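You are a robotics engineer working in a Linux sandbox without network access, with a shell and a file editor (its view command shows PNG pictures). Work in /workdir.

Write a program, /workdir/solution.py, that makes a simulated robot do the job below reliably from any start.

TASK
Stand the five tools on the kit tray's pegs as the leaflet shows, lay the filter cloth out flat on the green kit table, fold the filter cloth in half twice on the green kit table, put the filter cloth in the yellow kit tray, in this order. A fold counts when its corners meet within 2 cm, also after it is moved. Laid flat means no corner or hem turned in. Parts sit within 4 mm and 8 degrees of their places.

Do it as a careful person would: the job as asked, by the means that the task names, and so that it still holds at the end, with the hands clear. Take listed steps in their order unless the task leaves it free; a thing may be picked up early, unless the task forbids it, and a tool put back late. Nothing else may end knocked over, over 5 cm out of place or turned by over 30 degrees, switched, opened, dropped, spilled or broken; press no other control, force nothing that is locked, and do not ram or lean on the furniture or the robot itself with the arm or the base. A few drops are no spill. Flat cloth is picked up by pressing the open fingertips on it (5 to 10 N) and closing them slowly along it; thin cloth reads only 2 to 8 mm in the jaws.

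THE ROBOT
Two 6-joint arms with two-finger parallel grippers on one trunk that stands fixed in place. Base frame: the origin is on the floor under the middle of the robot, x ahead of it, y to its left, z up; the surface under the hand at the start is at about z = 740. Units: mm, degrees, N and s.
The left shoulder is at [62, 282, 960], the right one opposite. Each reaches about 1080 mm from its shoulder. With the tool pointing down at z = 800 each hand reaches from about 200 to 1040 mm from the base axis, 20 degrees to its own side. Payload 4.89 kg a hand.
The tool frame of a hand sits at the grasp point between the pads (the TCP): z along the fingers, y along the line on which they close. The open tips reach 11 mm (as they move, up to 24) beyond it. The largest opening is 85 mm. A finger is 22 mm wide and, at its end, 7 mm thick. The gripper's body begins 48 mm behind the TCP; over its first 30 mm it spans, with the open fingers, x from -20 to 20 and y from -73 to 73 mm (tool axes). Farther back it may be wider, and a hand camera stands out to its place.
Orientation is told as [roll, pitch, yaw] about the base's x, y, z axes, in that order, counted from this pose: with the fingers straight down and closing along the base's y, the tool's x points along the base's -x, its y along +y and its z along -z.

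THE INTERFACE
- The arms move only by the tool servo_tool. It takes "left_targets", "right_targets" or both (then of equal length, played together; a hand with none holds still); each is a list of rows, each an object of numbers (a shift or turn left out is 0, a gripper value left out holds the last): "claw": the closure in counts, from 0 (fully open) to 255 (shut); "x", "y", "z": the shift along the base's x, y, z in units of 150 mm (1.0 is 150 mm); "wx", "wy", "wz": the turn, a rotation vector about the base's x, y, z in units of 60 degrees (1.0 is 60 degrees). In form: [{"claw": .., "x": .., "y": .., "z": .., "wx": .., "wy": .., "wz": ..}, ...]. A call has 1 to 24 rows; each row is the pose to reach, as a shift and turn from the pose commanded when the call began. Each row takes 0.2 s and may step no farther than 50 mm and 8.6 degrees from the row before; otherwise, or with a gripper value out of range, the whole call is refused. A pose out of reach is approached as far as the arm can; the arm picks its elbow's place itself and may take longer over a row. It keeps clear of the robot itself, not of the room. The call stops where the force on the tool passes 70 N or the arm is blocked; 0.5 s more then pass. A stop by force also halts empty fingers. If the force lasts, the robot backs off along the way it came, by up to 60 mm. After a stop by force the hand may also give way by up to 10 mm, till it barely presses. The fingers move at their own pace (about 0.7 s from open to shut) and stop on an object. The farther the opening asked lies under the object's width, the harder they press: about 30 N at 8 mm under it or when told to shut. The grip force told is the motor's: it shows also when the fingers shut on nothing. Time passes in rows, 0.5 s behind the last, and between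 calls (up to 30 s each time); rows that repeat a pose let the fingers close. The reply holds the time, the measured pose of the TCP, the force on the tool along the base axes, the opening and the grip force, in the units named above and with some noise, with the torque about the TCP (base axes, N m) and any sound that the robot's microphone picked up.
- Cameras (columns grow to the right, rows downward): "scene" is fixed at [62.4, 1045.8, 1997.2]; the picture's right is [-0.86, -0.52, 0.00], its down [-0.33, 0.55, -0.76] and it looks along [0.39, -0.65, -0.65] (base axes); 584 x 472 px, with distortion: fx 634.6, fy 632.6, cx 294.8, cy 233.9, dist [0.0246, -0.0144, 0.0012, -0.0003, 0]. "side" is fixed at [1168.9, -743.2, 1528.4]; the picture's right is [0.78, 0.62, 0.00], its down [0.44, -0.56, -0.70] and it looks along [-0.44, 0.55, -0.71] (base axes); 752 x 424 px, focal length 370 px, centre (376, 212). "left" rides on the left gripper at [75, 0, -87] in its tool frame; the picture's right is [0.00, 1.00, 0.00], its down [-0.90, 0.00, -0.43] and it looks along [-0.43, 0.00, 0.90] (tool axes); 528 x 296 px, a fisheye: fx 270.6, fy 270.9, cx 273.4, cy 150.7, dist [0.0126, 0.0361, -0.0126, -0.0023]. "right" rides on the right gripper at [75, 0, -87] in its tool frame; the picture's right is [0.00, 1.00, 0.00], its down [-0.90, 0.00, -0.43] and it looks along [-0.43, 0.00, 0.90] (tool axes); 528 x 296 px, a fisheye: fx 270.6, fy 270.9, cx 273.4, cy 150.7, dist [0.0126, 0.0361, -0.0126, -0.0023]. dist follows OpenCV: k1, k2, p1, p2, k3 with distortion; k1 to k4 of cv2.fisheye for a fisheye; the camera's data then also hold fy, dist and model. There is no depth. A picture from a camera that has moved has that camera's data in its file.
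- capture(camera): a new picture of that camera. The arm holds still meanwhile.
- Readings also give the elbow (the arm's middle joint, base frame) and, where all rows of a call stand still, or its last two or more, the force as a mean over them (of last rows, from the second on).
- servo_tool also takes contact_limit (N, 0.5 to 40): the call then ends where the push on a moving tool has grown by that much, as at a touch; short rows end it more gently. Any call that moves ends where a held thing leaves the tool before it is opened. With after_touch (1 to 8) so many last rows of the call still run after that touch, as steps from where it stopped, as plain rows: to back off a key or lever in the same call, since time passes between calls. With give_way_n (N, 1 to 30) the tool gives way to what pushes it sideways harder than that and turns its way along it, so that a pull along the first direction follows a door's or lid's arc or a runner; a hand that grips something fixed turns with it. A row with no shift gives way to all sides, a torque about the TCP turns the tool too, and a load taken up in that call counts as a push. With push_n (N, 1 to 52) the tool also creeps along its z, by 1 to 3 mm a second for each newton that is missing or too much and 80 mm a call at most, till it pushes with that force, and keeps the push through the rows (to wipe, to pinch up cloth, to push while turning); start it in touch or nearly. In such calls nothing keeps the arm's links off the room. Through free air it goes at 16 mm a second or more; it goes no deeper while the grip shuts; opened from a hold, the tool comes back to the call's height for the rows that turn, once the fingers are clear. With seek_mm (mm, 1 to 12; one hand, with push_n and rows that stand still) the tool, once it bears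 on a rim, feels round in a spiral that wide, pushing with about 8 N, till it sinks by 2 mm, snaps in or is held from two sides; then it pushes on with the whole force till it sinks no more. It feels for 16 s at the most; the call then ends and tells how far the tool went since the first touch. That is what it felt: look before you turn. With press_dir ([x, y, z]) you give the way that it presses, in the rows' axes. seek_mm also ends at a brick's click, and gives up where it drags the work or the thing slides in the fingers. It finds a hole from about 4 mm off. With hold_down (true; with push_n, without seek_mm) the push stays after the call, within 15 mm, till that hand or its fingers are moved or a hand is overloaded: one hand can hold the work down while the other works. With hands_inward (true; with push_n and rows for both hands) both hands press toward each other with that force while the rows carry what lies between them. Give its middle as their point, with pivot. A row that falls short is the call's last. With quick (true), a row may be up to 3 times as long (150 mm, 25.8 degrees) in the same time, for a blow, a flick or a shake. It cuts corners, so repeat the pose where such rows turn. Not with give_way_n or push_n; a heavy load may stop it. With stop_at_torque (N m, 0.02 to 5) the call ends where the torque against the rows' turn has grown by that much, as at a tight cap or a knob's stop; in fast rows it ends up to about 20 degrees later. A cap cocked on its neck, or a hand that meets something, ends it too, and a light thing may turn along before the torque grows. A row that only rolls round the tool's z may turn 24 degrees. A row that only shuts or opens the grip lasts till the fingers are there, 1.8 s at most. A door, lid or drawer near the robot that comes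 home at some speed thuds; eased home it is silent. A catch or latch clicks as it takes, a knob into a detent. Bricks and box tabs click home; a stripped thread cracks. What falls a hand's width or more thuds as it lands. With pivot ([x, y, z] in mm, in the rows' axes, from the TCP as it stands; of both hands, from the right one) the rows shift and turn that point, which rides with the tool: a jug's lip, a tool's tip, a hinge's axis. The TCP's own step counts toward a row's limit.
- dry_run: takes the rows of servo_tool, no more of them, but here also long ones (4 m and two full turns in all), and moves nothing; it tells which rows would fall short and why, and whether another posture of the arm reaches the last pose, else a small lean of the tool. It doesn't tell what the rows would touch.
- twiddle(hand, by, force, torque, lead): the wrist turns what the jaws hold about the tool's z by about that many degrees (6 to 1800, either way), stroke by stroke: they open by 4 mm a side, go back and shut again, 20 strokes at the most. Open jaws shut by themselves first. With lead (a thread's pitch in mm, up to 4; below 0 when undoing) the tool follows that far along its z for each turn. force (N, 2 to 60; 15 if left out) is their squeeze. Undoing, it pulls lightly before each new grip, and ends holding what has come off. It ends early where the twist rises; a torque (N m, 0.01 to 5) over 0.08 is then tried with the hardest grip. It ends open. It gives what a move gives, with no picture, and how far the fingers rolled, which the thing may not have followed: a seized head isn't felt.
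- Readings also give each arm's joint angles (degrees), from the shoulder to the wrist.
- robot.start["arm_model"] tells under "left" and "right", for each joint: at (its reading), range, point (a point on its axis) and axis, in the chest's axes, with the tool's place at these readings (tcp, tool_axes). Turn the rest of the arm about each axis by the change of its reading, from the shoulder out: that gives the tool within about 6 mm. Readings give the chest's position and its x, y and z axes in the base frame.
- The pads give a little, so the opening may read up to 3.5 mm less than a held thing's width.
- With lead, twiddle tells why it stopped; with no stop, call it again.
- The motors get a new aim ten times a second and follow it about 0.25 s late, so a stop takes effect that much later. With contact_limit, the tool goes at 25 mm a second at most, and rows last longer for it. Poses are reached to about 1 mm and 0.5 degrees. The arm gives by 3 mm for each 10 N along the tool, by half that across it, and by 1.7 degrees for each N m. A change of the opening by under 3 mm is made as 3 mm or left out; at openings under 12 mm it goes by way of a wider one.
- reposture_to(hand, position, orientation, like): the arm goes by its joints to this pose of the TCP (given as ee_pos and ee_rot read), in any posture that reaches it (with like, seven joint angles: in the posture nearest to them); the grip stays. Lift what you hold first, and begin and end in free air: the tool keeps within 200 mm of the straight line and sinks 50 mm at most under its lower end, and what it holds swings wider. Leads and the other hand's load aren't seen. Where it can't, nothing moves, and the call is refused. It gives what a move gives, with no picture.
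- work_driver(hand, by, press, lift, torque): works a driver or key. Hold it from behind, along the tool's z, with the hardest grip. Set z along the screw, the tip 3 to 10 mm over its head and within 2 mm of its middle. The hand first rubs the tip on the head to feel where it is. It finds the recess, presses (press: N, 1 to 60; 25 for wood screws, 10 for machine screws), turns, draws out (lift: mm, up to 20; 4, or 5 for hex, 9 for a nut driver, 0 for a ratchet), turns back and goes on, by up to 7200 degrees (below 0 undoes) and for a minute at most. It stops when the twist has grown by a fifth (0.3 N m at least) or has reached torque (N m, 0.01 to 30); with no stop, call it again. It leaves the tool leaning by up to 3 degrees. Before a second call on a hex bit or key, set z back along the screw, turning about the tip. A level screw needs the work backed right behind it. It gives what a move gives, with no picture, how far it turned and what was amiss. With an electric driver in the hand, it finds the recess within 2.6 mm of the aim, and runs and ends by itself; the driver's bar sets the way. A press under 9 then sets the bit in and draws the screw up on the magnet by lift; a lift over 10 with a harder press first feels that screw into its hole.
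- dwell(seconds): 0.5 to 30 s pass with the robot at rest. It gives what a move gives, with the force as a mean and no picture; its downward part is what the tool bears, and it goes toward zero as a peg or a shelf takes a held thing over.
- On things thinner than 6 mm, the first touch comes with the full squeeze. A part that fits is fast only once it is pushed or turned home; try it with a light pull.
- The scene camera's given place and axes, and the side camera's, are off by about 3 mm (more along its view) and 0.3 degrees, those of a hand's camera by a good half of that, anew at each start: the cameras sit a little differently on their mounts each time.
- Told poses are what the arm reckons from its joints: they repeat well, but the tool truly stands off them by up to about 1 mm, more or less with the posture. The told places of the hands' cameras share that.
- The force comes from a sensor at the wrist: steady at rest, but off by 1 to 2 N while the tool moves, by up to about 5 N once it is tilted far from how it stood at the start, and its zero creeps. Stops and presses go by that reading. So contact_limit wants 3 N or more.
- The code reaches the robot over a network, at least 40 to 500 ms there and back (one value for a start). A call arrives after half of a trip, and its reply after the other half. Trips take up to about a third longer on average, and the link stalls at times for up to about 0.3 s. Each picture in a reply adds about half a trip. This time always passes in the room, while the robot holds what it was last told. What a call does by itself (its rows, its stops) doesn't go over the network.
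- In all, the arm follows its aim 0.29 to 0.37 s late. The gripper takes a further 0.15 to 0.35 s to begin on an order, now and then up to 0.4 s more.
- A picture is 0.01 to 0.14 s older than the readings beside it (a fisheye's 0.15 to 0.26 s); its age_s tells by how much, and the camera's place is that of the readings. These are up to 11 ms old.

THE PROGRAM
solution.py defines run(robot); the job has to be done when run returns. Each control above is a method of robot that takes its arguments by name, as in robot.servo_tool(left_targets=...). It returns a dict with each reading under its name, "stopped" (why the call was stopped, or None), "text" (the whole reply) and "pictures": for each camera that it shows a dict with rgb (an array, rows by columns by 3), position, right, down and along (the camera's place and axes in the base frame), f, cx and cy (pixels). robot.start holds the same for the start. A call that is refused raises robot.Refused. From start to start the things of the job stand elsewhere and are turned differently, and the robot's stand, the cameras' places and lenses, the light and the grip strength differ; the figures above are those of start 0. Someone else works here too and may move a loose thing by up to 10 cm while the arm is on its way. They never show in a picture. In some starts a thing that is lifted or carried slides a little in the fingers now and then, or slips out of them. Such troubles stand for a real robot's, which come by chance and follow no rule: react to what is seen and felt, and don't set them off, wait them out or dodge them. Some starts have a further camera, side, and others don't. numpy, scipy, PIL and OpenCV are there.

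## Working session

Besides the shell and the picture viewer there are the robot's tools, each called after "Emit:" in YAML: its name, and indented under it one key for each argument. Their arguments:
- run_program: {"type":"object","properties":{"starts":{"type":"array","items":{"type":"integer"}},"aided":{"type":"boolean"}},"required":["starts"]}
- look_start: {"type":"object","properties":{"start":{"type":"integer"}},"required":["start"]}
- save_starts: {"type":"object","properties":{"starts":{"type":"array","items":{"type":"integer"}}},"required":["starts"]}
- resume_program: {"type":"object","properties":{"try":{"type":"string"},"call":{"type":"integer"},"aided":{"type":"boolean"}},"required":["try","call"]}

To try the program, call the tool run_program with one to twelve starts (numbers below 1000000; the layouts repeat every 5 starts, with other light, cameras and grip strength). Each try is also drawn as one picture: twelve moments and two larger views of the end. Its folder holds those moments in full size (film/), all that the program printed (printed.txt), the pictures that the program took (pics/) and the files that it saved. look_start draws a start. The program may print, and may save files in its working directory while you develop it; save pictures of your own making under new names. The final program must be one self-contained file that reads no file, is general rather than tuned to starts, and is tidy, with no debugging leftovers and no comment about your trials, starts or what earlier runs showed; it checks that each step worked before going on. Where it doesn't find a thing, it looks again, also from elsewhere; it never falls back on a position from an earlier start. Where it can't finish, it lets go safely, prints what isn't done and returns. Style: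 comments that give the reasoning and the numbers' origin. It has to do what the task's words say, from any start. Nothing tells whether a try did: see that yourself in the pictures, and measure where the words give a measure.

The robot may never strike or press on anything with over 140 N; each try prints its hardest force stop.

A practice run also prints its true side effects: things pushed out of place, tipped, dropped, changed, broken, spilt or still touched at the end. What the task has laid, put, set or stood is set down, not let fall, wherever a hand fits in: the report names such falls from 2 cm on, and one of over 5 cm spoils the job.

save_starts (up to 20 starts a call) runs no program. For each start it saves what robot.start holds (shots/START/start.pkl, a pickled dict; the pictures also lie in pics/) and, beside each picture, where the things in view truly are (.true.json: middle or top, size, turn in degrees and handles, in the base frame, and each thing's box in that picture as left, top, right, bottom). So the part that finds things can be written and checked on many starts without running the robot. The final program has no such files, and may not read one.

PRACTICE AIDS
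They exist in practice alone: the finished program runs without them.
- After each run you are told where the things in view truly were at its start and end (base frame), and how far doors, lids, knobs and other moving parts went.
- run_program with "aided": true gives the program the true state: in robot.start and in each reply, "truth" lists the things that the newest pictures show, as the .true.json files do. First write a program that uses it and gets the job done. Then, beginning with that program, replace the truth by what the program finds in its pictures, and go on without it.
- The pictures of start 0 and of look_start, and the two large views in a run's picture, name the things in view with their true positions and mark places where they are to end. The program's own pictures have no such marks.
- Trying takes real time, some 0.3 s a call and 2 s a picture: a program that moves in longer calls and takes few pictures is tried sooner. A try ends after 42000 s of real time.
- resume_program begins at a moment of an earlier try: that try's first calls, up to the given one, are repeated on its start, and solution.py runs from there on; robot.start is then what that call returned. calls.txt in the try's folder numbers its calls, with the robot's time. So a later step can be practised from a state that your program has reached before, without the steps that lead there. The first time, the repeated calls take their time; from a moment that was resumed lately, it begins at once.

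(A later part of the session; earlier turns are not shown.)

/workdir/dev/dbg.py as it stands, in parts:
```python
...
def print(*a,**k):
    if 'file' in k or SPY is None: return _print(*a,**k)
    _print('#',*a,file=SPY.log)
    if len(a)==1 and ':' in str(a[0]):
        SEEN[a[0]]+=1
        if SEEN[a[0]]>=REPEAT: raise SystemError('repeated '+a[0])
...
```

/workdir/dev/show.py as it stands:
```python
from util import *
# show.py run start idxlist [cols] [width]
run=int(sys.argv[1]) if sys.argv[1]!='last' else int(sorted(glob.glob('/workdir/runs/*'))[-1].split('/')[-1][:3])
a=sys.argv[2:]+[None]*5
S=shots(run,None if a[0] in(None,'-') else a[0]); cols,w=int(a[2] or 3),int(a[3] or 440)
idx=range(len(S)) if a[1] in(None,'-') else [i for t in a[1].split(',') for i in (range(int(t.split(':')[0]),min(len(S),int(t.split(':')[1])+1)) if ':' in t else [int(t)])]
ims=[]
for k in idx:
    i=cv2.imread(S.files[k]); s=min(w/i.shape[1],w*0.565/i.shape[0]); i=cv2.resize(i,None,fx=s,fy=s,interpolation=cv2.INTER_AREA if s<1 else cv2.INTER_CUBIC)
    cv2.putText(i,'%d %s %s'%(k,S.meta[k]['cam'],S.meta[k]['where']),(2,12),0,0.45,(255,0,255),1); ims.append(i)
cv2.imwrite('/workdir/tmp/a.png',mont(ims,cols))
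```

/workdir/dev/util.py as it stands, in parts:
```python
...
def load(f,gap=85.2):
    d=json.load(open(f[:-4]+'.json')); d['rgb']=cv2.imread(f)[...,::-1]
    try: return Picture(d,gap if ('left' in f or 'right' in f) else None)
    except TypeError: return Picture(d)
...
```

```bash
cd /workdir; cat src/40_tools.py
```

```text
# --------------------------------------------------------------------------
# The tools.  Only the right hand reaches the pegs, so the left one sets
# down within its reach those that stand too far to the left.
# --------------------------------------------------------------------------
# A tool may slide down in the fingers by about this much and still be held.
SAG = 15.0
# A fallen tool is taken by its socket this far from its foot.
SOCKET = 21.0
# Both hands reach this spot, and it is well away from the table's edge.
MEETING = np.array([780.0, -70.0])


class ToolWork:
    def __init__(self, bench):
        self.bench = bench
        self.rig = bench.rig
        self.held = None

    def wanted_yaw(self, tool):
        """The leaflet's view from above has the crevice tool's slot along the row, the upholstery tool's across."""
        return self.bench.tray.place[2] + (0.0 if tool.name == "upholstery tool" else 90.0)

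    def grip_for(self, hand, tool):
        """The hand's rotation for the best grip on a standing tool; None if it can't reach or has no room.

        A flat tool is taken by its faces, which sets its yaw exactly.  A far one is reached by leaning
        the hand about the line on which the fingers close, which leaves the pads upright.
        """
        pos = above(tool.place, tool.grip_height + self.bench.floor(tool.place))
        over = pos + (tool.height - tool.grip_height + 34) * UP
        way = self.bench.low_way(tool.place, MEETING, tool)
        farthest = above(max(way, key=lambda spot: dist(spot, arm_base(hand)[:2])), tool.grip_height + 20)
        yaws = outward(hand, pos) + np.arange(-90, 91, 15) if tool.round else tool.place[2] + np.array([0, 180])
        others = self.bench.obstacles(but=tool)
        grips = []
        for yaw, lean in itertools.product(yaws, range(0, 31, 5)):
            rot = facing(yaw, lean)
            if reach_margin(hand, over, rot) < 8 or reach_margin(hand, farthest, rot) < 16:
                continue
            room = clearance(others, *hand_spheres(pos, rot, tool.grip_width + 22))
            if room > (3 if hand == "right" and tool.place[1] > 0 else -3):
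                # A leaning hand is wider, which on the way may force the tool up over its neighbours.
                room = min(room, *(clearance(others, *hand_spheres(above(spot, tool.grip_height + 14), rot, tool.grip_width))
                                   for spot in way[:12]))
                grips.append((min(room, 14.0) - 0.2 * lean - 0.03 * abs(wrap(yaw - self.wanted_yaw(tool))), rot))
        return max(grips, key=lambda grip: grip[0], default=(0, None))[1]

    def free_spot(self, tool, near):
        """A bare place on the table that both hands reach."""
        spots = np.array([(x, y) for x in range(700, 820, 20) for y in range(-180, 61, 20)], float)
        spots = np.array([s for s in spots if all(reach_margin(h, above(s, 190), facing(0)) > 10 for h in HANDS)])
        return spots[np.argmax(np.minimum(self.bench.room(spots, but=tool), 120) - 0.05 * np.linalg.norm(spots - near, axis=1))]

    def holds(self, hand, tool):
        return abs(self.rig.gap(hand) - tool.grip_width) < 0.4 * tool.grip_width and self.rig.squeeze(hand) > 1

    def pick(self, hand, tool):
        """Take a standing tool and lift it clear."""
        rig, bench = self.rig, self.bench
        floor = bench.floor(tool.place)
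        for _ in range(3):
            rot = self.grip_for(hand, tool)
            if rot is None:
                raise Beyond(f"the {tool.name} is out of the {hand} hand's reach")
            # From just over the tool it is seen once more, as it may have been moved meanwhile.
            bench.travel_alone(hand, above(tool.place[:2] - 70 * tool_axes(rot)[:2, 2], floor + tool.height + 32), rot)
            if bench.on_peg(tool):
                # There its neighbours crowd the picture, and the peg tells its place better.
                tool.place[:2] = bench.peg(tool)
                break
            views = [rig.picture(hand)]
            place = tool.fit(views, tool.place, floor=floor)
            if tool.match(views, tool.solid(place, floor)) < 0.5:
                raise Trouble(f"the {tool.name} is no longer where it was")
            moved, tool.place = dist(place[:2], tool.place[:2]), place
            if moved < 10:
                break
        if not tool.round:
            rot = yawed(wrap(tool.place[2] - yaw_of(rot), 180)) * rot
        rig.move(hand, above(tool.place, floor + tool.height + 28), rot, gap=tool.grip_width + 22)
        if rig.move(hand, above(tool.place, floor + tool.grip_height), contact_limit=TOUCH):
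            raise Trouble(f"the fingers touched something on the way down to the {tool.name}")
        rig.jaws({hand: 0.0})
        if not self.holds(hand, tool):
            raise Trouble(f"the fingers missed the {tool.name}")
        self.held = hand

    def foot_in_hand(self, hand, tool, picture):
        """By how much the foot of a held tool has slid along the pads, as a shift on the table."""
        pos, turned = self.rig.pos(hand), yawed(yaw_of(self.rig.rot(hand)))

        def solid(seat):
            rings = tool.rings @ Rotation.from_euler("y", seat[1], degrees=True).as_matrix().T
            return pos + (rings + [seat[0], 0, -tool.grip_height]) @ turned.as_matrix().T
        seat = climb(lambda s: class_counts(*silhouette(picture, solid(s))) @ tool.weights, [0, 0], [4, 4], 5)
        print(tool.name, "seat", seat, tool.match([picture], solid(seat)))  # DBG
        if abs(seat[1]) > 12 or abs(seat[0]) > 7:
            raise Trouble(f"the {tool.name} hangs askew in the {hand} hand")
        # The picture tells the shift to about 1.5 mm, so a lesser one is no news.
        return turned.apply([seat[0] * (abs(seat[0]) > 2.5), 0, 0])[:2]

    def carry(self, hand, tool, spots, yaw, last=0.0, least=6.0):
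        """Take the held tool to some spots in turn and bring the hand to a yaw.

        It goes slowly, with its foot as low as clears everything, so that it is left standing if it slips.
        """
        rig = self.rig
        start, rot = rig.aim[hand]
        obstacles = self.bench.obstacles(but=tool)
        spots = np.vstack([self.bench.low_way(start, spots[0], tool), *spots[1:]])
        # The hand turns where there is most room.
        shares = np.r_[0.0, np.clip(self.bench.room(spots[1:], but=tool), 15, 100).cumsum()]
        rots = [yawed(wrap(yaw - yaw_of(rot)) * share / shares[-1]) * rot for share in shares]

        def lowest(spot, rot):
            for foot in np.arange(least, 160.0, 6.0) + self.bench.floor(spot):
                load = tool.solid(np.r_[spot, yaw_of(rot)], foot)[:, ::2].reshape(-1, 3)
                load = np.vstack([load, (load[:12] + above(spot, foot)) / 2])
                hand_room = clearance(obstacles, *hand_spheres(above(spot, foot + tool.grip_height), rot, rig.gap(hand)))
                if min(clearance(obstacles, load - SAG * UP, 0.0), hand_room) > 4:
                    break
            return foot
        feet = np.array([lowest(spot, rot) for spot, rot in zip(spots, rots)])
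        halfway = [lowest(spot, rot) for spot, rot in zip((spots[1:] + spots[:-1]) / 2, rots)]
        feet = np.max([feet, [0.0, *halfway], [*halfway, 0.0], [0.0] * len(halfway) + [last]], axis=0)
        # It climbs by 45 degrees at most, as the arm rounds off sharper corners.
        feet = (feet - 24.0 * np.abs(np.subtract.outer(range(len(feet)), range(len(feet))))).max(axis=1)
        way = [(above(spot, foot + tool.grip_height), rot) for spot, foot, rot in zip(spots, feet, rots)]
        stopped = rig.follow({hand: [(pos, within_reach(hand, pos, rot)) for pos, rot in way]}, speed=70)
        if stopped or not self.holds(hand, tool):
            raise Trouble(stopped or f"the {tool.name} has left the {hand} hand")

    def let_go(self, hand, tool):
        """Open by a little only, as neighbours may stand close, and rise clear of the tool."""
        self.held = None
        self.rig.jaws({hand: min(max(self.rig.gap(hand), tool.grip_width) + 10, MAX_GAP)})
        pos = self.rig.aim[hand][0] + (tool.height - tool.grip_height + 45) * UP
        self.rig.move(hand, pos, within_reach(hand, pos, self.rig.aim[hand][1]), speed=150)

    def set_down(self, hand, tool, spot, yaw, **how):
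        self.carry(hand, tool, [spot], yaw, **how)
        self.rig.move(hand, above(spot, tool.grip_height - 8), speed=25, contact_limit=TOUCH)
        self.let_go(hand, tool)
        tool.place = np.r_[spot, yaw]

    def pass_over(self, tool):
        """The left hand stands the tool within the right one's reach."""
        self.pick("left", tool)
        yaw = yaw_of(self.rig.aim["left"][1])
        if tool_axes(self.rig.aim["left"][1])[2, 2] < -0.99 and not tool.round:
            yaw += wrap(self.wanted_yaw(tool) - yaw, 180)
        self.set_down("left", tool, self.free_spot(tool, MEETING), yaw)

    def put_on_peg(self, tool):
        rig, bench = self.rig, self.bench
        self.pick("right", tool)
        yaw, peg = self.wanted_yaw(tool), bench.peg(tool)
        ahead = heading(bench.tray.place[2])
        # With the peg off to one side of the fingers, one picture shows both it and the held tool.
        spots = [peg - 75 * ahead] if tool.name != "upholstery tool" else [peg - 85 * ahead + 10 * left_of(ahead),
                                                                           peg - 85 * ahead - 30 * left_of(ahead),
                                                                           peg - 65 * left_of(ahead)]
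        spots[-1] = spots[-1] + 25 * heading(yaw)
        self.carry("right", tool, spots, yaw, last=TRAY_WALL + SAG + 5)
        if tool.soft:
            self.ease_grip(tool)
        picture = rig.picture("right")
        aim = peg - self.foot_in_hand("right", tool, picture)
        found = find_peg(picture, peg)
        print(tool.name, "peg", None if found is None else found - peg)  # DBG
        if found is None or dist(found, peg) > 3:
            bench.gauged = False
            raise Trouble("the peg is no longer where it was")
        self.feel_onto_peg(tool, aim)
        doubtful = tool.soft or rig.pos("right")[2] > TABLE_Z + TRAY_FLOOR + tool.grip_height + 2
        self.let_go("right", tool)
        tool.place = np.r_[peg, yaw]
        if doubtful:
            self.press_home(tool)

    def ease_grip(self, tool):
        """The full squeeze presses a rubber socket oval, too narrow for its peg.  So the tool is rested on the
        tray's floor while the jaws open to a grip of some 3 N, which is steady only when it is reached from inside.
        """
        rig, spot = self.rig, self.rig.aim["right"][0]
        rig.move("right", above(spot, tool.grip_height - 2), speed=25, contact_limit=TOUCH)
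        rig.jaws({"right": tool.grip_width - 2.7})
        if rig.move("right", above(spot, tool.grip_height + TRAY_WALL + 6), speed=70) or not self.holds("right", tool):
            raise Trouble(f"the {tool.name} has left the right hand")

    def right_up(self, tool):
        """Close the fingers about the mouth of a tool that is cocked on its peg, across the row and then along it."""
        rig, width = self.rig, 2 * tool.rings[-1, :, 1].max()
        for turn in (-90, 0):
            pos, rot = tips_at(above(tool.place, TRAY_FLOOR + tool.height + 1), facing(tool.place[2] + turn), width)
            rig.follow({"right": [(pos + 30 * UP, rig.aim["right"][1]), (pos + 30 * UP, rot)]}, gap=width + 40)
            rig.move("right", pos, speed=25, contact_limit=TOUCH)
            rig.jaws({"right": width})
            rig.jaws({"right": width + 10})

    def press_home(self, tool):
        """Push a tool down on its peg with the fingertips, which also tells whether it is seated."""
        rig = self.rig
        gap = max(2 * tool.rings[-1, :, 1].max() - 16, 0.0)
        seated, rot = tips_at(above(tool.place, TRAY_FLOOR + tool.height), facing(tool.place[2]), gap)
        # A tight socket takes about 20 N, and snaps down only after the press has stopped.
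        for force in (10, 22, 30, 30):
            rig.move("right", seated + (PEG_TOP + 3) * UP, rot)
            rig.jaws({"right": gap})
            rig.move("right", seated - 7 * UP, speed=20, contact_limit=force)
            proud = rig.pos("right")[2] - seated[2]
            print("proud", force, proud)  # DBG
            rig.shift("right", 25 * UP)
            if proud < -5:
                raise Trouble(f"the {tool.name} has fallen off its peg")
            if proud < 3:
                return
            if tool.soft:
                self.right_up(tool)
        raise Trouble(f"the {tool.name} sticks on its peg")

    def feel_onto_peg(self, tool, aim):
        """Lower the held tool over its peg, which it fits to little more than 1 mm.

        The tray is loose and would follow a rubbing search.  So if the socket's rim lands on the peg, the
        tool is lifted and put down again a little aside, first along the pads, which don't centre it.
        """
        rig = self.rig
        hover, rot = rig.aim["right"][0][2] - TABLE_Z, rig.aim["right"][1]
        for aside in [(0, 0), (1.6, 0), (-1.6, 0), (0.8, 1.4), (-0.8, -1.4), (0.8, -1.4), (-0.8, 1.4), (3.2, 0), (-3.2, 0)]:
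            spot = from_frame(np.r_[aim, yaw_of(rot)], aside)
            stopped = rig.follow({"right": [(above(rig.aim["right"][0], hover), rot), (above(spot, hover), rot)]}, speed=130)
            if stopped and dist(rig.pos("right")[:2], spot) > 5:
                raise Trouble(stopped)
            rig.aim["right"] = (rig.pos("right"), rot)
            rig.move("right", above(spot, tool.grip_height - 4), speed=20, contact_limit=TOUCH)
            if not (tool.soft or self.holds("right", tool)):
                raise Trouble(f"the {tool.name} has left the right hand")
            hover = rig.pos("right")[2] - TABLE_Z + 3
            print("tap", aside, hover - 3 - tool.grip_height)  # DBG
            # A rubber socket that has begun to go on rubs or wedges, and would not come up again.
            if PEG_TOP + tool.grip_height + 3 - hover > (1.5 if tool.soft else 5):
                if tool.soft:
                    rig.move("right", above(spot, tool.grip_height + TRAY_FLOOR), speed=20, contact_limit=2 * TOUCH)
                return
        raise Trouble(f"the {tool.name} does not go onto its peg")

    # ---- a tool that has fallen over ----

    def plan_raising(self, tool):
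        """The hand, its opening and its waypoints from a grip on a fallen tool to where it sets that down.

        The hand leans toward the tool's mouth, so that a quarter turn stands the tool up and leaves the hand
        leaning the other way.  Where no arm can do that, the tool is first laid down at a better place; for that
        it may also be taken near its mouth, if its socket has rolled up against something.
        """
        rot, foot = resting(tool.rings, tool.place)
        axis, floor = rot[:, 2], self.bench.floor(tool.place)
        across = unit(np.cross(UP, axis))
        obstacles = self.bench.obstacles(but=tool)
        table = [((self.bench.front + 400, 0, 0), np.array([400.0, 1000.0]), 0.0)]
        spot = self.free_spot(tool, (730, -110))
        raised = Rotation.from_rotvec(-across * np.arccos(axis[2]))
        plans = []
        for at, hand, lean, side, roll in itertools.product((SOCKET, 0.55 * tool.height, tool.height - 11), HANDS,
                                                            (45, 35, 25, 0, -25, -45), (1, -1), (0, 15, -15, 30, -30)):
            held = foot + at * axis + floor * UP
            gap = 17 + np.interp(at, tool.rings[:, 0, 2], np.ptp(tool.rings @ (across @ rot), axis=1))
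            along = Rotation.from_rotvec(across * (90 + lean), degrees=True).apply(axis)
            axes = np.array([np.cross(side * across, along), side * across, along]).T
            grip = Rotation.from_rotvec(axis * roll, degrees=True) * Rotation.from_matrix(axes @ TOOL_AXES)
            # The tool's axis lies 9 mm up the pads, or as far as the table lets the tips go down.
            pos = held - 14 * tool_axes(grip)[:, 2]
            short = max(tips_at(above(pos, floor + 1), grip, gap / 2)[0][2] - pos[2], 0.0) / -tool_axes(grip)[2, 2]
            pos -= short * tool_axes(grip)[:, 2]
            lifted = pos + 60 * UP
            room = min(clearance(obstacles, *hand_spheres(p, grip, gap)) for p in (pos, pos + 30 * UP))
            if short > 7 or room < -4 or min(reach_margin(hand, p, grip) for p in (pos, lifted)) < 4:
                continue
            for upright, yaw, high in itertools.product((True, False), range(-180, 180, 20), (0, 130)):
                turn = yawed(yaw) * (raised if upright else Rotation.identity())
                if (lean < 25 or roll or at != SOCKET) if upright else abs(wrap(bearing(axis) + yaw - 180)) > 100:
                    continue
                end = above(spot, SOCKET if upright else held[2] - floor - TABLE_Z) + turn.apply(pos - held)
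                cost = (300 * (not upright) + abs(lean - 45 * upright) + 3 * abs(roll) + 0.2 * abs(yaw) - 10 * min(room, 6)
                        + 0.1 * np.degrees(grip.magnitude()) + high + 0.5 * at)
                plans.append((cost, hand, gap, [(pos, grip), (lifted + high * UP, grip),
                                                (np.r_[end[:2], lifted[2] + high], turn * grip), (end, turn * grip)]))
        for _, hand, gap, way in sorted(plans, key=lambda plan: plan[0]):
            load = way[0][1].inv().apply(foot + floor * UP + np.outer([0.2, 0.55, 0.9], tool.height * axis) - way[0][0])
            if reach_margin(hand, *way[-1]) > 4 and all(
                    reach_margin(hand, pos, rot) > 4 and clearance(obstacles + table, *hand_spheres(pos, rot, gap - 4)) > 0
                    and clearance(obstacles, pos + rot.apply(load), 20.0) > 5 for pos, rot in poses_along([way[1], *way[2:]])):
                return hand, gap, way
        raise Beyond(f"the fallen {tool.name} is out of reach")

    def look_closely(self, tool):
        """Place a tool anew by three views from close by, which tell best whether it stands or lies."""
        middle = from_frame(tool.place, [0.4 * tool.height * (len(tool.place) > 3), 0])
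        hand = min(HANDS, key=lambda h: dist(middle, arm_base(h)[:2]))
        views = []
        for aside in ((-20, -80), (70, 0), (-20, 80)):
            pos = above(middle + aside, 180)
            self.bench.travel_alone(hand, pos, within_reach(hand, pos, facing(0)))
            views.append(self.rig.picture(hand))
        tool.place = None
        tool.place = self.bench.find_tool(tool, views)

    def raise_fallen(self, tool):
        rig, bench = self.rig, self.bench
        hand, gap, (grip, lifted, over, end) = self.plan_raising(tool)
        bench.travel_alone(hand, *lifted, gap=gap)
        rig.move(hand, grip[0] + 32 * UP)
        if rig.move(hand, *grip, contact_limit=TOUCH) and dist(rig.pos(hand), grip[0]) > 6:
            raise Trouble(f"the fingers touched something on the way down to the fallen {tool.name}")
        rig.jaws({hand: 0.0})
        if rig.gap(hand) < 5:
            raise Trouble(f"the fingers missed the fallen {tool.name}")
        stopped = rig.follow({hand: [lifted, over, (end[0] + 18 * UP, end[1])]}, speed=140)
        if stopped:
            raise Trouble(stopped)
        rig.move(hand, end[0] - 12 * UP, speed=25, contact_limit=TOUCH)
        self.withdraw(hand, gap + 6)
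        bench.survey(1)

    def withdraw(self, hand, gap):
        """Open the fingers, draw them back along their length and rise."""
        self.rig.jaws({hand: min(gap, MAX_GAP)})
        pos, rot = self.rig.aim[hand]
        back = pos - 50 * tool_axes(rot)[:, 2] + 10 * UP
        self.rig.follow({hand: [(p, within_reach(hand, p, rot)) for p, _ in
                                poses_along([(pos, rot), (back, rot), (above(back, max(back[2] - TABLE_Z, 170)), rot)])]})

    # ---- the whole step ----

    def misplaced(self):
        """Look at the row from two sides; gives the tools that are not seen on their pegs as wanted."""
        bench, views = self.bench, []
        for aside in (-60, 60):
            pos = above(from_frame(bench.tray.place, (75, aside)), 200)
            bench.travel_alone("right", pos, within_reach("right", pos, facing(bench.tray.place[2])))
            views.append(self.rig.picture("right"))
        wanted = np.array([np.r_[bench.peg(tool), self.wanted_yaw(tool)] for tool in bench.tools])
        places = np.array([tool.fit(views, guess, step=4.0, floor=TRAY_FLOOR) for tool, guess in zip(bench.tools, wanted)])
        # What all tools are off by in common is the tray's shift, or the camera's.
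        offs = places - wanted - np.median(places - wanted, axis=0)
        print("offs", offs.round(1).tolist(), [round(t.match(views, t.solid(p, TRAY_FLOOR)), 2) for t, p in zip(bench.tools, places)])  # DBG
        return [tool for tool, place, off in zip(bench.tools, places, offs)
                if tool.match(views, tool.solid(place, TRAY_FLOOR)) < 0.35 or np.hypot(*off[:2]) > 6 or abs(off[2]) > 9]

    def recover(self, tool):
        """Set down what a hand still holds, to take it anew; else free the hands and look at everything."""
        rig, hand = self.rig, self.held
        if hand is not None and self.holds(hand, tool):
            return self.set_down(hand, tool, self.free_spot(tool, MEETING), yaw_of(rig.aim[hand][1]), least=SAG + 7)
        self.held = None
        for hand in HANDS:
            if rig.pos(hand)[2] < TABLE_Z + 160:
                self.withdraw(hand, rig.gap(hand) + 12)
        self.bench.survey()

    def stand(self, tool):
        """Work on a tool until it is on its peg, or can't be found or reached."""
        troubled, in_vain = False, 0
        for _ in range(24):
            try:
                if troubled:
                    self.recover(tool)
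                if tool.place is None:
                    self.bench.survey(len(LOOKOUTS))
                if tool.place is not None and (troubled or len(tool.place) > 3) and not self.bench.on_peg(tool):
                    self.look_closely(tool)
                troubled = False
                if tool.place is None:
                    raise Beyond(f"the {tool.name} is not in sight")
                if not self.bench.gauged:
                    self.bench.gauge_tray()
                if len(tool.place) > 3:
                    self.raise_fallen(tool)
                elif self.grip_for("right", tool) is None:
                    self.pass_over(tool)
                else:
                    return self.put_on_peg(tool)
            except Trouble as trouble:
                print(f"{tool.name}: {trouble}")
                troubled = True
                in_vain += isinstance(trouble, Beyond)
                if in_vain == 2:
                    break
        self.recover(tool)

    def stand_all(self):
        """Stand the tools on their pegs in the leaflet's order; gives those with which that failed."""
        todo = self.bench.tools
        for again in (False, True):
            if again:
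                self.bench.survey()
            for tool in todo:
                self.stand(tool)
            todo = self.misplaced()
            if not todo:
                break
        return todo
```

```bash
cd /workdir; cat dev/c3.sh dev/whole.sh dev/mk.sh; cat dev/exp.py; ls runs | tail -8; W=170 dev/c3.sh 086 18 | tail -150
```

```text
#!/bin/bash
cat /workdir/runs/$(printf %03d $1)_start$2/log.txt | sed -n '/take_heap/,$p' | grep -E "^#|PIC.*overview|pinch<|draw_free|stopped|leant" | awk '/PIC.*overview/{c++; if(c%2) next; printf "[%s p%s] ",$1,$3; next} {print}' | grep -v -E "pinch<.* g(39|40)\.|corner \[|^[0-9]+ t[0-9/]+ unpinch" | sed 's/array//g; s/ F\[[^]]*\]//g; s/np.float64//g; s/^# plans \(([^)]*)\).*/  plan \1/; s/stopped in row.*: //; s/pinch<take_corners/pinch/' | cut -c1-${W:-140}
#!/bin/bash
/workdir/dev/mk.sh <<E
LIMIT=${1:-3600}; REPEAT=${2:-4}
_run=run
def run(robot):
    _run(spy(robot))
E
#!/bin/bash
# usage: dev/mk.sh < main   -> solution.py = src + dbg + main
cd /workdir; cat src/*.py dev/dbg.py dev/exp.py - > solution.py; python3 -m py_compile solution.py; date

def rep(c=None):
    c=c or ('side' if 'side' in SPY.start['pictures'] or HASSIDE else 'scene')
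    C=cloth(c)
    if C is not None:
        t=[t for t in SPY.truth if t['name']=='filter cloth'][0]
        _print(SPY.n,(C-[0,0,740]).astype(int).tolist(),'spread',int(max(dist(a,b) for a in C for b in C)),t['lies_open'],t['top_z']-740,'gaps',SPY.last['left_finger_gap'],SPY.last['right_finger_gap'])
    return C
HASSIDE=False
def watch(cls,*names,cam=None):
    for n in names:
        def w(self,*a,_f=getattr(cls,n),**k):
            try: return _f(self,*a,**k)
            finally: _print(_f.__name__,end=' '); rep(cam)
        setattr(cls,n,w)
def quick(robot,tray,mount,bin,near,folds):
    rig,b=setup(robot,tray,mount,False); b.bin.place=np.array(bin,float); b.front=599.
    b.top=(GRID[...,0]>603)&(GRID[...,1]>-736)&(GRID[...,1]<536)
    for t in b.tools: t.place=np.r_[b.peg(t),ToolWork(b).wanted_yaw(t)]
    c=ClothWork(b); c.near=np.array(near,float); c.in_bin=False; c.folds=folds; return c
def snap(rig,side=False):
    for h in HANDS: rig.picture(h)
    if side: rep()
def base42(robot,near=(750,-36),folds=0):
    c=quick(robot,(805,-424,0),[1.278,1.222,0.779,0.156,-0.056,-0.017],(959,379,0),near,folds)
    c.cramped=False; c.bin_home=np.array([1068.4,120.1,-13.8]); return c
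def closeup(c,p,yaws=(0,90,-90),hand=None,h=35):
    p=np.array(p[:2],float); hand=hand or ('left' if p[1]>-40 else 'right')
    for yaw in yaws:
        pos=above(p+35*heading(yaw),h+15); c.bench.travel_alone(hand,pos,within_reach(hand,pos,facing(yaw))); c.rig.picture(hand)
def base22(robot,near=(829,-3),folds=0):
    c=quick(robot,(805,-424,0),[-0.929,0.431,-0.069,0.14,-0.073,-0.04],(959,382,0),near,folds)
    c.cramped=False; c.bin_home=np.array([990.4,159.7,26.6]); return c
def look(c):
    o=c.overview(); return o,c.folds_seen(o)
def ear(at=(600,220),note=''):
    C=cloth('scene'); i=int(np.argmin(np.linalg.norm(C[:,:2]-at,axis=1))); k=(C[i-1]+C[(i+1)%4]-C[(i+2)%4])
    print(note,'ear',C[i]-[0,0,740],'inward %.0f'%(dist(k[:2],C[i,:2])),'home',k[:2]); return C[i],k[:2]
def lows(c,k,yaws,hand='left'):
    for y in yaws:
        c.bench.travel({hand:tips_at(above(k[:2]+30*heading(y),22),facing(y,30),MAX_GAP)},MAX_GAP); c.rig.picture(hand)
def base24(robot,at=(688,211.8)):
    c=quick(robot,(805,-425,0),[-0.219,0.635,1.364,0.126,-0.107,-0.046],(1070,120,-14),(900,0),0); b=c.bench
    b.tools[3].place=np.r_[at,0.]; b.tools[4].place=np.array([746,78,68.]); b.heap=(np.array([935,259,0.]),np.array([65,115.]),90.)
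    return b,ToolWork(b)
def tr(*names):
    SPY.capture(camera='scene'); print([(t['name'],t.get('centre'),t.get('tilt')) for t in SPY.truth if any(n in t['name'] for n in names)])
080_start24
081_start24
082_start24
083_start24
084_start24
085_start24
086_start18
086_start27dev/c3.sh: line 2: printf: 086: invalid octal number
cat: /workdir/runs/000_start18/log.txt: No such file or directory
```

```bash
cd /workdir; W=170 dev/c3.sh 86 18 | tail -170; cat dev/dbg.py
```

```text
# heap bare 0.0
119 t274/531 draw_free<lift_out L [927.5,238.2,435.8] [0,-22,-12] g3.5/36
# bin [928.8 171.9  -0.1] [ 30.2 225.1   0.1]
# bin [959. 397.   0.] [0. 0. 0.]
[143 p32] # folds 0 excess [ -97.2 -156.7] fill 1.027 flaws [923, 1065, 1400, 1875] [730.5 -79.6  96.9] 0
  plan (1633, [814, 8], [791, -209], 1, 0, None)
150 t338/761 stretch<lay_open L [694.5,103.0,349.2] [0,-24,-2] g2.3/31 R [709.8,-136.2,348.5] [0,16,8] g5.2/25 TOUCH
[159 p36] # folds 0 excess [ -82.6 -135.3] fill 0.952 flaws [921, 4392, 849, 2752] [830.7 -46.8  62.4] 0
  plan (2360, [846, 130], [767, -194], 0, 180, None)
166 t378/944 stretch<lay_open L [703.0,114.0,345.9] [0,0,10] g2.3/32 R [702.9,-150.7,345.8] [0,0,-32] g3.2/36 TOUCH
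[176 p40] # folds 0 excess [-68.5 -42.9] fill 0.948 flaws [6309, 1142, 72, 1146] [779.3 -54.4 146.4] 66
  plan (1202, [967, -28], [839, -221], 1, 0, None)
183 t419/1141 stretch<lay_open L [703.1,79.0,346.5] [0,0,-78] g3.5/12 R [702.5,-116.4,347.0] [0,8,-93] g3.5/31 TOUCH
[193 p44] # folds 0 excess [-60.6 -73.2] fill 1.001 flaws [4882, 1328, 86, 1005] [791.1 -14.5  77.7] 0
  plan (1505, [936, 139], [866, -183], 1, 0, None)
200 t458/1325 stretch<lay_open L [702.2,142.7,346.7] [0,-4,-90] g3.5/31 R [701.7,-185.8,348.0] [-1,28,-90] g2.3/25 TOUCH
[209 p48] # folds 0 excess [-52.5  -7.5] fill 1.016 flaws [181, 74, 152, 855] [770.1 -42.7  97.5] 24
  plan (639, [614, 74], [649, -208], -1, 180, 293.0)
216 t497/1473 stretch<lay_open L [703.0,108.8,345.7] [0,0,-90] g2.9/36 R [702.9,-144.5,346.0] [0,1,-90] g2.3/27 TOUCH
[226 p52] # folds 0 excess [-40.9 -83.4] fill 1.038 flaws [1376, 386, 154, 1558] [785.7 -14.   81.8] 0
  plan (1813, [867, -189], [655, -147], 1, 0, None)
233 t542/1692 stretch<lay_open L [703.2,94.4,345.5] [0,0,-90] g2.9/36 R [702.5,-131.4,347.4] [0,9,-90] g4.1/35 TOUCH
[243 p56] # folds 0 excess [-19.4 -24. ] fill 0.990 flaws [118, 684, 89, 879] [824.6 -15.2 177.7] 0
  plan (1422, [999, 116], [977, -176], 1, 0, 293.0)
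250 t582/1863 stretch<lay_open L [693.0,112.4,347.4] [0,-36,-41] g1.7/29 R [694.9,-146.1,347.6] [0,-32,37] g2.9/32 TOUCH
[259 p60] # folds 0 excess [-56. -15.] fill 0.992 flaws [10, 30, 3077, 790] [750. -25.  90.] 68
# draw in [65.  0.] {'left': ([862.,  86.]), 'right': ([ 846., -112.])}
[267 p62] # folds 0 excess [2.3 1.1] fill 0.989 flaws [64, 2692, 80, 82] [781.2 -15.2 176.5] 449
# draw in [20.  0.] {'left': ([930.,  88.]), 'right': ([ 910., -112.])}
[275 p64] # folds 0 excess [4.1 0.8] fill 0.990 flaws [68, 2608, 95, 70] [798.5 -14.7 176.1] 0
# wipe [ 966.  -173.5] 311 36 11.471648636304504
279 t656/2088 rise<smooth R [930.7,-134.8,61.7] [2,4,-139] g80.0/0 the held thing left the tool
[283 p66] # folds 0 excess [2.6 2.9] fill 0.995 flaws [73, 1376, 91, 67] [815.7 -32.6 176.3] 0
# wipe [ 982.9 -191.8] 311 25 15.274129711338276
[293 p68] # folds 0 excess [100.2 102.9] fill 0.693 flaws [12617, 1581, 10713, 83] [ 898.2 -123.4  176.1] 676
# wipe [1110.5 -336.1] 311 0 inf
# wipe [1048.5   13.3] -16 13 inf
# wipe [1028.8 -279. ] -165 8 inf
# wipe [1073.8 -135.2] 105 21 51.669391232440425
# wipe [ 714.7 -228.5] -97 19 0.9277316048068116
[305 p70] # folds 0 excess [-7.  5.] fill 0.995 flaws [79, 2372, 104, 67] [845.9 -73.1 177. ] 2
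# wipe [1010.4 -230.9] 312 34 15.207211487426045
310 t741/2328 overview<advance R [932.9,-187.8,106.9] [0,8,-118] g0.0/19 the held thing left the tool
# filter cloth: the held thing left the tool; the commanded pose is now the measured one
[320 p76] # folds 0 excess [-2.8  3.8] fill 0.997 flaws [72, 1671, 99, 81] [865.2 -95.  176.1] 92
# wipe [1029.3 -254.9] 311 28 23.061339833669486
[330 p78] # folds 0 excess [-5.7  4.7] fill 0.995 flaws [55, 1792, 116, 71] [ 896.2 -134.9  174.9] 348
# wipe [1055.5 -298.5] 309 29 57.50735087576851
335 t802/2503 overview<advance R [957.0,-255.7,116.8] [3,19,-114] g0.0/20 the held thing left the tool
# filter cloth: the held thing left the tool; the commanded pose is now the measured one
[345 p84] # folds 0 excess [-11.   -9.1] fill 1.001 flaws [87, 1464, 889, 99] [ 913.4 -152.9  172.9] 802
# wipe [1064.9 -315. ] 307 25 31.033987369833977
[355 p86] # folds 0 excess [ 24.9 -27.7] fill 0.965 flaws [106, 808, 3236, 80] [ 964.7 -180.2  169.9] 2881
  plan (1257, [804, -18], [754, -287], -1, 180, None)
# filter cloth: the cloth is not in sight
[368 p94] # folds 0 excess [ 29.  -27.5] fill 0.955 flaws [100, 900, 3687, 94] [ 967.1 -180.4  169.9] 3093
# heap bare 0.0
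[393 p101] # folds 0 excess [ -17.4 -168.5] fill 1.005 flaws [2181, 127, 3755, 1044] [742.3 -46.4  84.9] 0
  plan (1712, [673, 160], [652, -204], 0, 180, None)
[409 p105] # folds 0 excess [  -7.2 -156.7] fill 0.979 flaws [1092, 1206, 8314, 3109] [743.5 -17.2  92.2] 0
  plan (1980, [690, 181], [871, 58], 1, 0, None)
416 t982/3073 stretch<lay_open L [704.3,132.2,345.9] [0,4,-21] g2.3/35 R [697.1,-178.1,349.1] [0,-32,54] g1.7/36 TOUCH
[425 p109] # folds 0 excess [-23.2 -59.3] fill 0.992 flaws [177, 4190, 900, 640] [760.8  -3.   89.7] 0
  plan (1723, [634, 158], [874, -189], 0, 180, None)

import time, pickle
T0=time.time()
class Spy:
    def __init__(s,r): s.r=r; s.start=r.start; s.Refused=r.Refused; s.log=open('log.txt','w',buffering=1); s.last=r.start; s.meta=[]; s.rig=None; s.n=0
    def where(s):
        import sys
        f=sys._getframe(2); n=[]
        while f and f.f_code.co_name!='run':
            if f.f_code.co_name not in('play','follow','move','shift','picture','<listcomp>','travel','travel_alone'): n.append(f.f_code.co_name)
            if isinstance(f.f_locals.get('self'),Rig): s.rig=f.f_locals['self']
            f=f.f_back
        return '<'.join(n[:2])
    def servo_tool(s,**k):
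        if time.time()-T0>LIMIT: raise SystemError('dev time limit')
        r=s.last=s.r.servo_tool(**k); s.n+=1
        t=' '.join('%s %s %s F%s g%.1f/%.0f'%(h[0].upper(),np.round(np.subtract(r[h+'_ee_pos'],[0,0,740]),1).tolist(),np.round(r[h+'_ee_rot']).astype(int).tolist(),np.round(r[h+'_contact_force']).astype(int).tolist(),r[h+'_finger_gap'],r[h+'_grasp_force']) for h in HANDS if h+'_targets' in k).replace(', ',',')
        extra=[l.replace('the force on the tool changed by as much as was asked','TOUCH').split('; the commanded')[0][:150] for l in r['text'].split('\n') if not l.startswith(('left_','right_','chest','time_s','left joints','right joints'))]
        print(s.n,'t%.0f/%d'%(r['time_s'],time.time()-T0),s.where(),t,*extra,file=s.log)
        return r
    def capture(s,camera):
        r=s.r.capture(camera=camera); s.n+=1; w=s.where()
        tr=r.get('truth'); tr=tr['things'] if isinstance(tr,dict) else tr
        s.truth=tr; c=[t for t in tr or [] if t['name']=='filter cloth']
        s.meta.append(dict(n=s.n,cam=camera,where=w,gap=s.last.get(camera+'_finger_gap'),truth=tr,state={k:v for k,v in s.last.items() if k.endswith(('ee_pos','ee_rot','gap','time_s'))},mount=s.rig.mount_error.get(camera) if s.rig else None))
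        pickle.dump(s.meta,open('meta.pkl','wb'))
        print(s.n,'PIC',len(s.meta)-1,camera,w,*([str((np.array(c[0]['own_corners'])-[0,0,740]).astype(int).tolist()).replace(' ',''),c[0]['lies_open'],c[0]['top_z']-740] if c and SHOWCLOTH else []),file=s.log)
        return r
    def __getattr__(s,n): return getattr(s.r,n)
SHOWCLOTH=True
LIMIT=1200
_print=print
SPY=None
def print(*a,**k):
    if 'file' in k or SPY is None: return _print(*a,**k)
    _print('#',*a,file=SPY.log)
    if len(a)==1 and ':' in str(a[0]):
        SEEN[a[0]]+=1
        if SEEN[a[0]]>=REPEAT: raise SystemError('repeated '+a[0])
SEEN=collections.Counter(); REPEAT=3
def setup(robot,tray,mount,survey=True):
    rig=Rig(spy(robot)); bench=Bench(rig); bench.tray.place=np.array(tray,float); bench.gauged=True
    rig.mount_error['right']=np.array(mount,float)
    if survey: bench.survey()
    return rig,bench
def spy(robot):
    global SPY,T0; T0=time.time()
    np.set_printoptions(precision=1,suppress=True,linewidth=200)
    SPY=Spy(robot); return SPY
def cloth(c='side'):
    SPY.capture(camera=c)
    for t in SPY.truth or []:
        if t['name']=='filter cloth': return np.array(t['own_corners'])
```

```bash
cd /workdir; sed -n '/^275 /,/^312 /p' runs/086_start18/log.txt | cut -c1-210; grep -h "left the tool" runs/0[5-8]*/log.txt | cut -c1-150 | tail -30
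```

```text
275 PIC 64 right overview<advance
# folds 0 excess [4.1 0.8] fill 0.990 flaws [68, 2608, 95, 70] [798.5 -14.7 176.1] 0
# wipe [ 966.  -173.5] 311 36 11.471648636304504
276 t648/2051 wipe<smooth R [897.2,-97.5,31.0] [4,4,-139] F[0,0,1] g11.9/0
277 t649/2055 wipe<smooth R [907.1,-108.4,30.6] [4,4,-138] F[0,0,0] g11.9/0
278 t655/2084 press<wipe R [931.0,-134.9,10.8] [2,4,-139] F[0,0,7] g80.9/3
279 t656/2088 rise<smooth R [930.7,-134.8,61.7] [2,4,-139] F[0,0,0] g80.0/0 stopped in row 2 (right hand): the held thing left the tool
280 t660/2092 overview<advance R [748.4,-108.8,280.1] [0,14,-30] F[0,0,-1] g0.0/24
281 PIC 65 right overview<advance
282 t663/2096 overview<advance R [748.7,81.9,279.7] [1,2,30] F[0,0,0] g0.0/24
283 PIC 66 right overview<advance
# folds 0 excess [2.6 2.9] fill 0.995 flaws [73, 1376, 91, 67] [815.7 -32.6 176.3] 0
# wipe [ 982.9 -191.8] 311 25 15.274129711338276
284 t670/2106 wipe<smooth R [939.2,-146.8,30.3] [4,8,-138] F[0,0,0] g11.9/0
285 t671/2110 wipe<smooth R [948.8,-158.2,30.2] [4,8,-138] F[0,0,0] g11.9/0
286 t674/2127 press<wipe R [959.4,-168.5,23.1] [3,8,-138] F[0,1,10] g38.9/1
287 t682/2161 press<pinch R [946.6,-155.9,27.5] [0,8,-138] F[1,-1,7] g0.0/29
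288 t686/2178 press<unpinch R [961.5,-173.2,22.8] [0,8,-139] F[0,0,3] g49.3/0
289 t687/2185 rise<unpinch R [961.4,-173.1,76.4] [0,8,-139] F[0,0,0] g48.7/0
290 t690/2195 overview<advance R [747.9,-127.7,278.9] [0,14,-30] F[0,0,-1] g0.0/29
291 PIC 67 right overview<advance
292 t694/2200 overview<advance R [748.0,62.7,279.1] [1,4,30] F[0,0,0] g0.0/29
293 PIC 68 right overview<advance
# folds 0 excess [100.2 102.9] fill 0.693 flaws [12617, 1581, 10713, 83] [ 898.2 -123.4  176.1] 676
# wipe [1110.5 -336.1] 311 0 inf
# wipe [1048.5   13.3] -16 13 inf
# wipe [1028.8 -279. ] -165 8 inf
# wipe [1073.8 -135.2] 105 21 51.669391232440425
294 t702/2214 wipe<smooth R [1082.2,-218.1,31.3] [5,-36,12] F[0,0,2] g11.9/0
295 t703/2216 wipe<smooth R [1078.0,-203.0,30.0] [5,-36,12] F[1,0,1] g11.9/0
296 t708/2225 press<wipe R [1075.5,-181.9,23.1] [2,-36,14] F[-3,-5,12] g59.7/4
297 t709/2228 rise<smooth R [1074.4,-179.2,69.9] [3,-36,13] F[0,0,1] g58.3/0
# wipe [ 714.7 -228.5] -97 19 0.9277316048068116
298 t712/2233 wipe<smooth R [725.0,-151.6,29.4] [-4,0,-7] F[0,0,0] g11.9/0
299 t714/2240 wipe<smooth R [722.3,-166.1,27.9] [-4,0,-7] F[0,0,0] g11.9/0
300 t719/2262 press<wipe R [720.6,-187.7,20.2] [-3,0,-7] F[0,1,8] g56.3/2
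301 t720/2265 rise<smooth R [719.2,-188.2,70.5] [-3,0,-7] F[0,0,0] g54.5/0
302 t722/2268 overview<advance R [747.5,-194.0,279.9] [0,14,-30] F[0,-1,0] g0.0/29
303 PIC 69 right overview<advance
304 t725/2271 overview<advance R [747.9,-3.7,279.9] [0,12,30] F[0,0,0] g0.0/29
305 PIC 70 right overview<advance
# folds 0 excess [-7.  5.] fill 0.995 flaws [79, 2372, 104, 67] [845.9 -73.1 177. ] 2
# wipe [1010.4 -230.9] 312 34 15.207211487426045
306 t732/2282 wipe<smooth R [939.4,-156.7,31.2] [4,8,-137] F[0,0,1] g11.9/0
307 t733/2286 wipe<smooth R [948.9,-167.2,30.7] [4,8,-137] F[0,0,0] g11.9/0
308 t738/2316 press<wipe R [973.5,-192.9,10.4] [2,8,-138] F[-1,1,8] g83.2/2
309 t739/2321 rise<smooth R [973.9,-193.3,61.0] [2,8,-138] F[0,0,0] g81.2/0
310 t741/2328 overview<advance R [932.9,-187.8,106.9] [0,8,-118] F[0,0,0] g0.0/19 stopped in row 4 (right hand): the held thing left the tool
# filter cloth: stopped in row 4 (right hand): the held thing left the tool; the commanded pose is now the measured one
311 t746/2332 look_over<search L [730.4,198.9,289.7] [0,10,0] F[-2,0,0] g85.3/0 R [729.1,-420.1,290.4] [0,10,0] F[0,0,0] g84.7/0
312 PIC 71 left look_over<search
# stepped adaptor: stopped in row 3 (right hand): the held thing left the tool; the commanded pose is now the measured one
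255 t603/526 jaws<pick R [779.7,-76.2,60.0] [0,0,85] F[0,0,-1] g33.1/4 stopped in row 1 (right hand): the held thing left the tool
256 t605/528 carry<put_on_peg R [807.9,-108.1,66.6] [0,0,86] F[-2,1,2] g33.1/9 stopped in row 5 (right hand): the held thing left the tool
# stepped adaptor: stopped in row 5 (right hand): the held thing left the tool; the commanded pose is now the measured one
257 t606/530 carry<set_down R [785.6,-86.1,82.2] [0,0,86] F[0,0,-1] g32.9/4 stopped in row 6 (right hand): the held thing left the tool
# stepped adaptor: stopped in row 6 (right hand): the held thing left the tool; the commanded pose is now the measured one
52 t225/133 jaws R [918.3,-476.2,66.8] [0,-10,90] F[-2,1,0] g0.0/22 stopped in row 1 (right hand): the held thing left the tool
53 t226/136  R [918.2,-476.3,81.7] [0,-10,90] F[-2,1,-1] g0.0/24 stopped in row 3 (right hand): the held thing left the tool
65 t249/171  R [917.5,-476.9,89.9] [0,-10,90] F[-2,1,1] g25.6/20 stopped in row 4 (right hand): the held thing left the tool
42 t200/90 jaws R [718.7,150.1,59.8] [0,-10,77] F[-2,0,-1] g32.9/2 stopped in row 1 (right hand): the held thing left the tool
55 t218/119 jaws R [717.6,149.8,59.6] [0,-10,77] F[-1,1,-1] g33.1/1 stopped in row 1 (right hand): the held thing left the tool
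90 t285/228 ease_grip<put_on_peg R [842.8,-451.2,107.6] [0,-10,90] F[-2,1,-1] g31.9/0 stopped in row 4 (right hand): the held thing left the tool
9 t154/22  R [720.1,150.1,80.3] [0,-10,77] F[-1,0,-1] g31.9/0 stopped in row 2 (right hand): the held thing left the tool
40 t194/81  R [718.9,147.8,80.3] [0,-10,77] F[-1,0,-1] g30.8/0 stopped in row 5 (right hand): the held thing left the tool
4 t158/27 carry<put_on_peg R [821.7,-392.0,69.1] [0,-10,90] F[-1,0,-1] g0.0/20 stopped in row 20 (right hand): the held thing left the tool
# trouble stopped in row 20 (right hand): the held thing left the tool; the commanded pose is now the measured one
12 t170/54 feel_onto_peg<put_on_peg R [917.8,-475.0,85.6] [0,-10,89] F[-2,0,-1] g40.8/0 stopped in row 2 (right hand): the held thing left the tool
# trouble stopped in row 2 (right hand): the held thing left the tool; the commanded pose is now the measured one
77 t261/197 feel_onto_peg<put_on_peg R [919.2,-475.3,84.2] [0,-10,90] F[-1,0,-1] g41.2/0 stopped in row 2 (right hand): the held thing left the tool
# trouble stopped in row 2 (right hand): the held thing left the tool; the commanded pose is now the measured one
131 t332/306 ease_grip<put_on_peg R [842.5,-451.7,95.8] [0,-10,90] F[-1,0,-1] g31.6/0 stopped in row 3 (right hand): the held thing left the tool
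140 t363/325 ease_grip<put_on_peg R [843.2,-451.2,96.2] [0,-10,90] F[-2,0,-1] g31.6/0 stopped in row 3 (right hand): the held thing left the tool
159 t392/371 feel_onto_peg<put_on_peg R [917.8,-480.9,97.5] [0,-10,90] F[-2,0,1] g31.6/6 stopped in row 4 (right hand): the held thing left the tool
# trouble stopped in row 4 (right hand): the held thing left the tool; the commanded pose is now the measured one
279 t656/2088 rise<smooth R [930.7,-134.8,61.7] [2,4,-139] F[0,0,0] g80.0/0 stopped in row 2 (right hand): the held thing left the tool
310 t741/2328 overview<advance R [932.9,-187.8,106.9] [0,8,-118] F[0,0,0] g0.0/19 stopped in row 4 (right hand): the held thing left the tool
# filter cloth: stopped in row 4 (right hand): the held thing left the tool; the commanded pose is now the measured one
335 t802/2503 overview<advance R [957.0,-255.7,116.8] [3,19,-114] F[0,0,0] g0.0/20 stopped in row 5 (right hand): the held thing left the tool
# filter cloth: stopped in row 5 (right hand): the held thing left the tool; the commanded pose is now the measured one
116 t266/436 draw_free<lift_out L [943.3,218.3,314.3] [0,-12,-13] F[0,0,1] g0.3/0 stopped in row 10 (left hand): the held thing left the tool
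```

```bash
cd /workdir; python3 - <<'E'
import json,glob
for s in range(0,10):
    for f in sorted(glob.glob(f'shots/{s}/**/*scene*.true.json',recursive=True))[:1]:
        d=json.load(open(f)); d=d['things'] if isinstance(d,dict) else d
        print(s,[{k:v for k,v in t.items() if k not in('box',)} for t in d if 'leaf' in t['name']])
E
cd dev; python3 show.py 086 18 67,68,63,64 2 1100
```

```text
0 []
1 []
2 []
3 []
4 []
5 []
6 []
7 []
8 []
9 []
```

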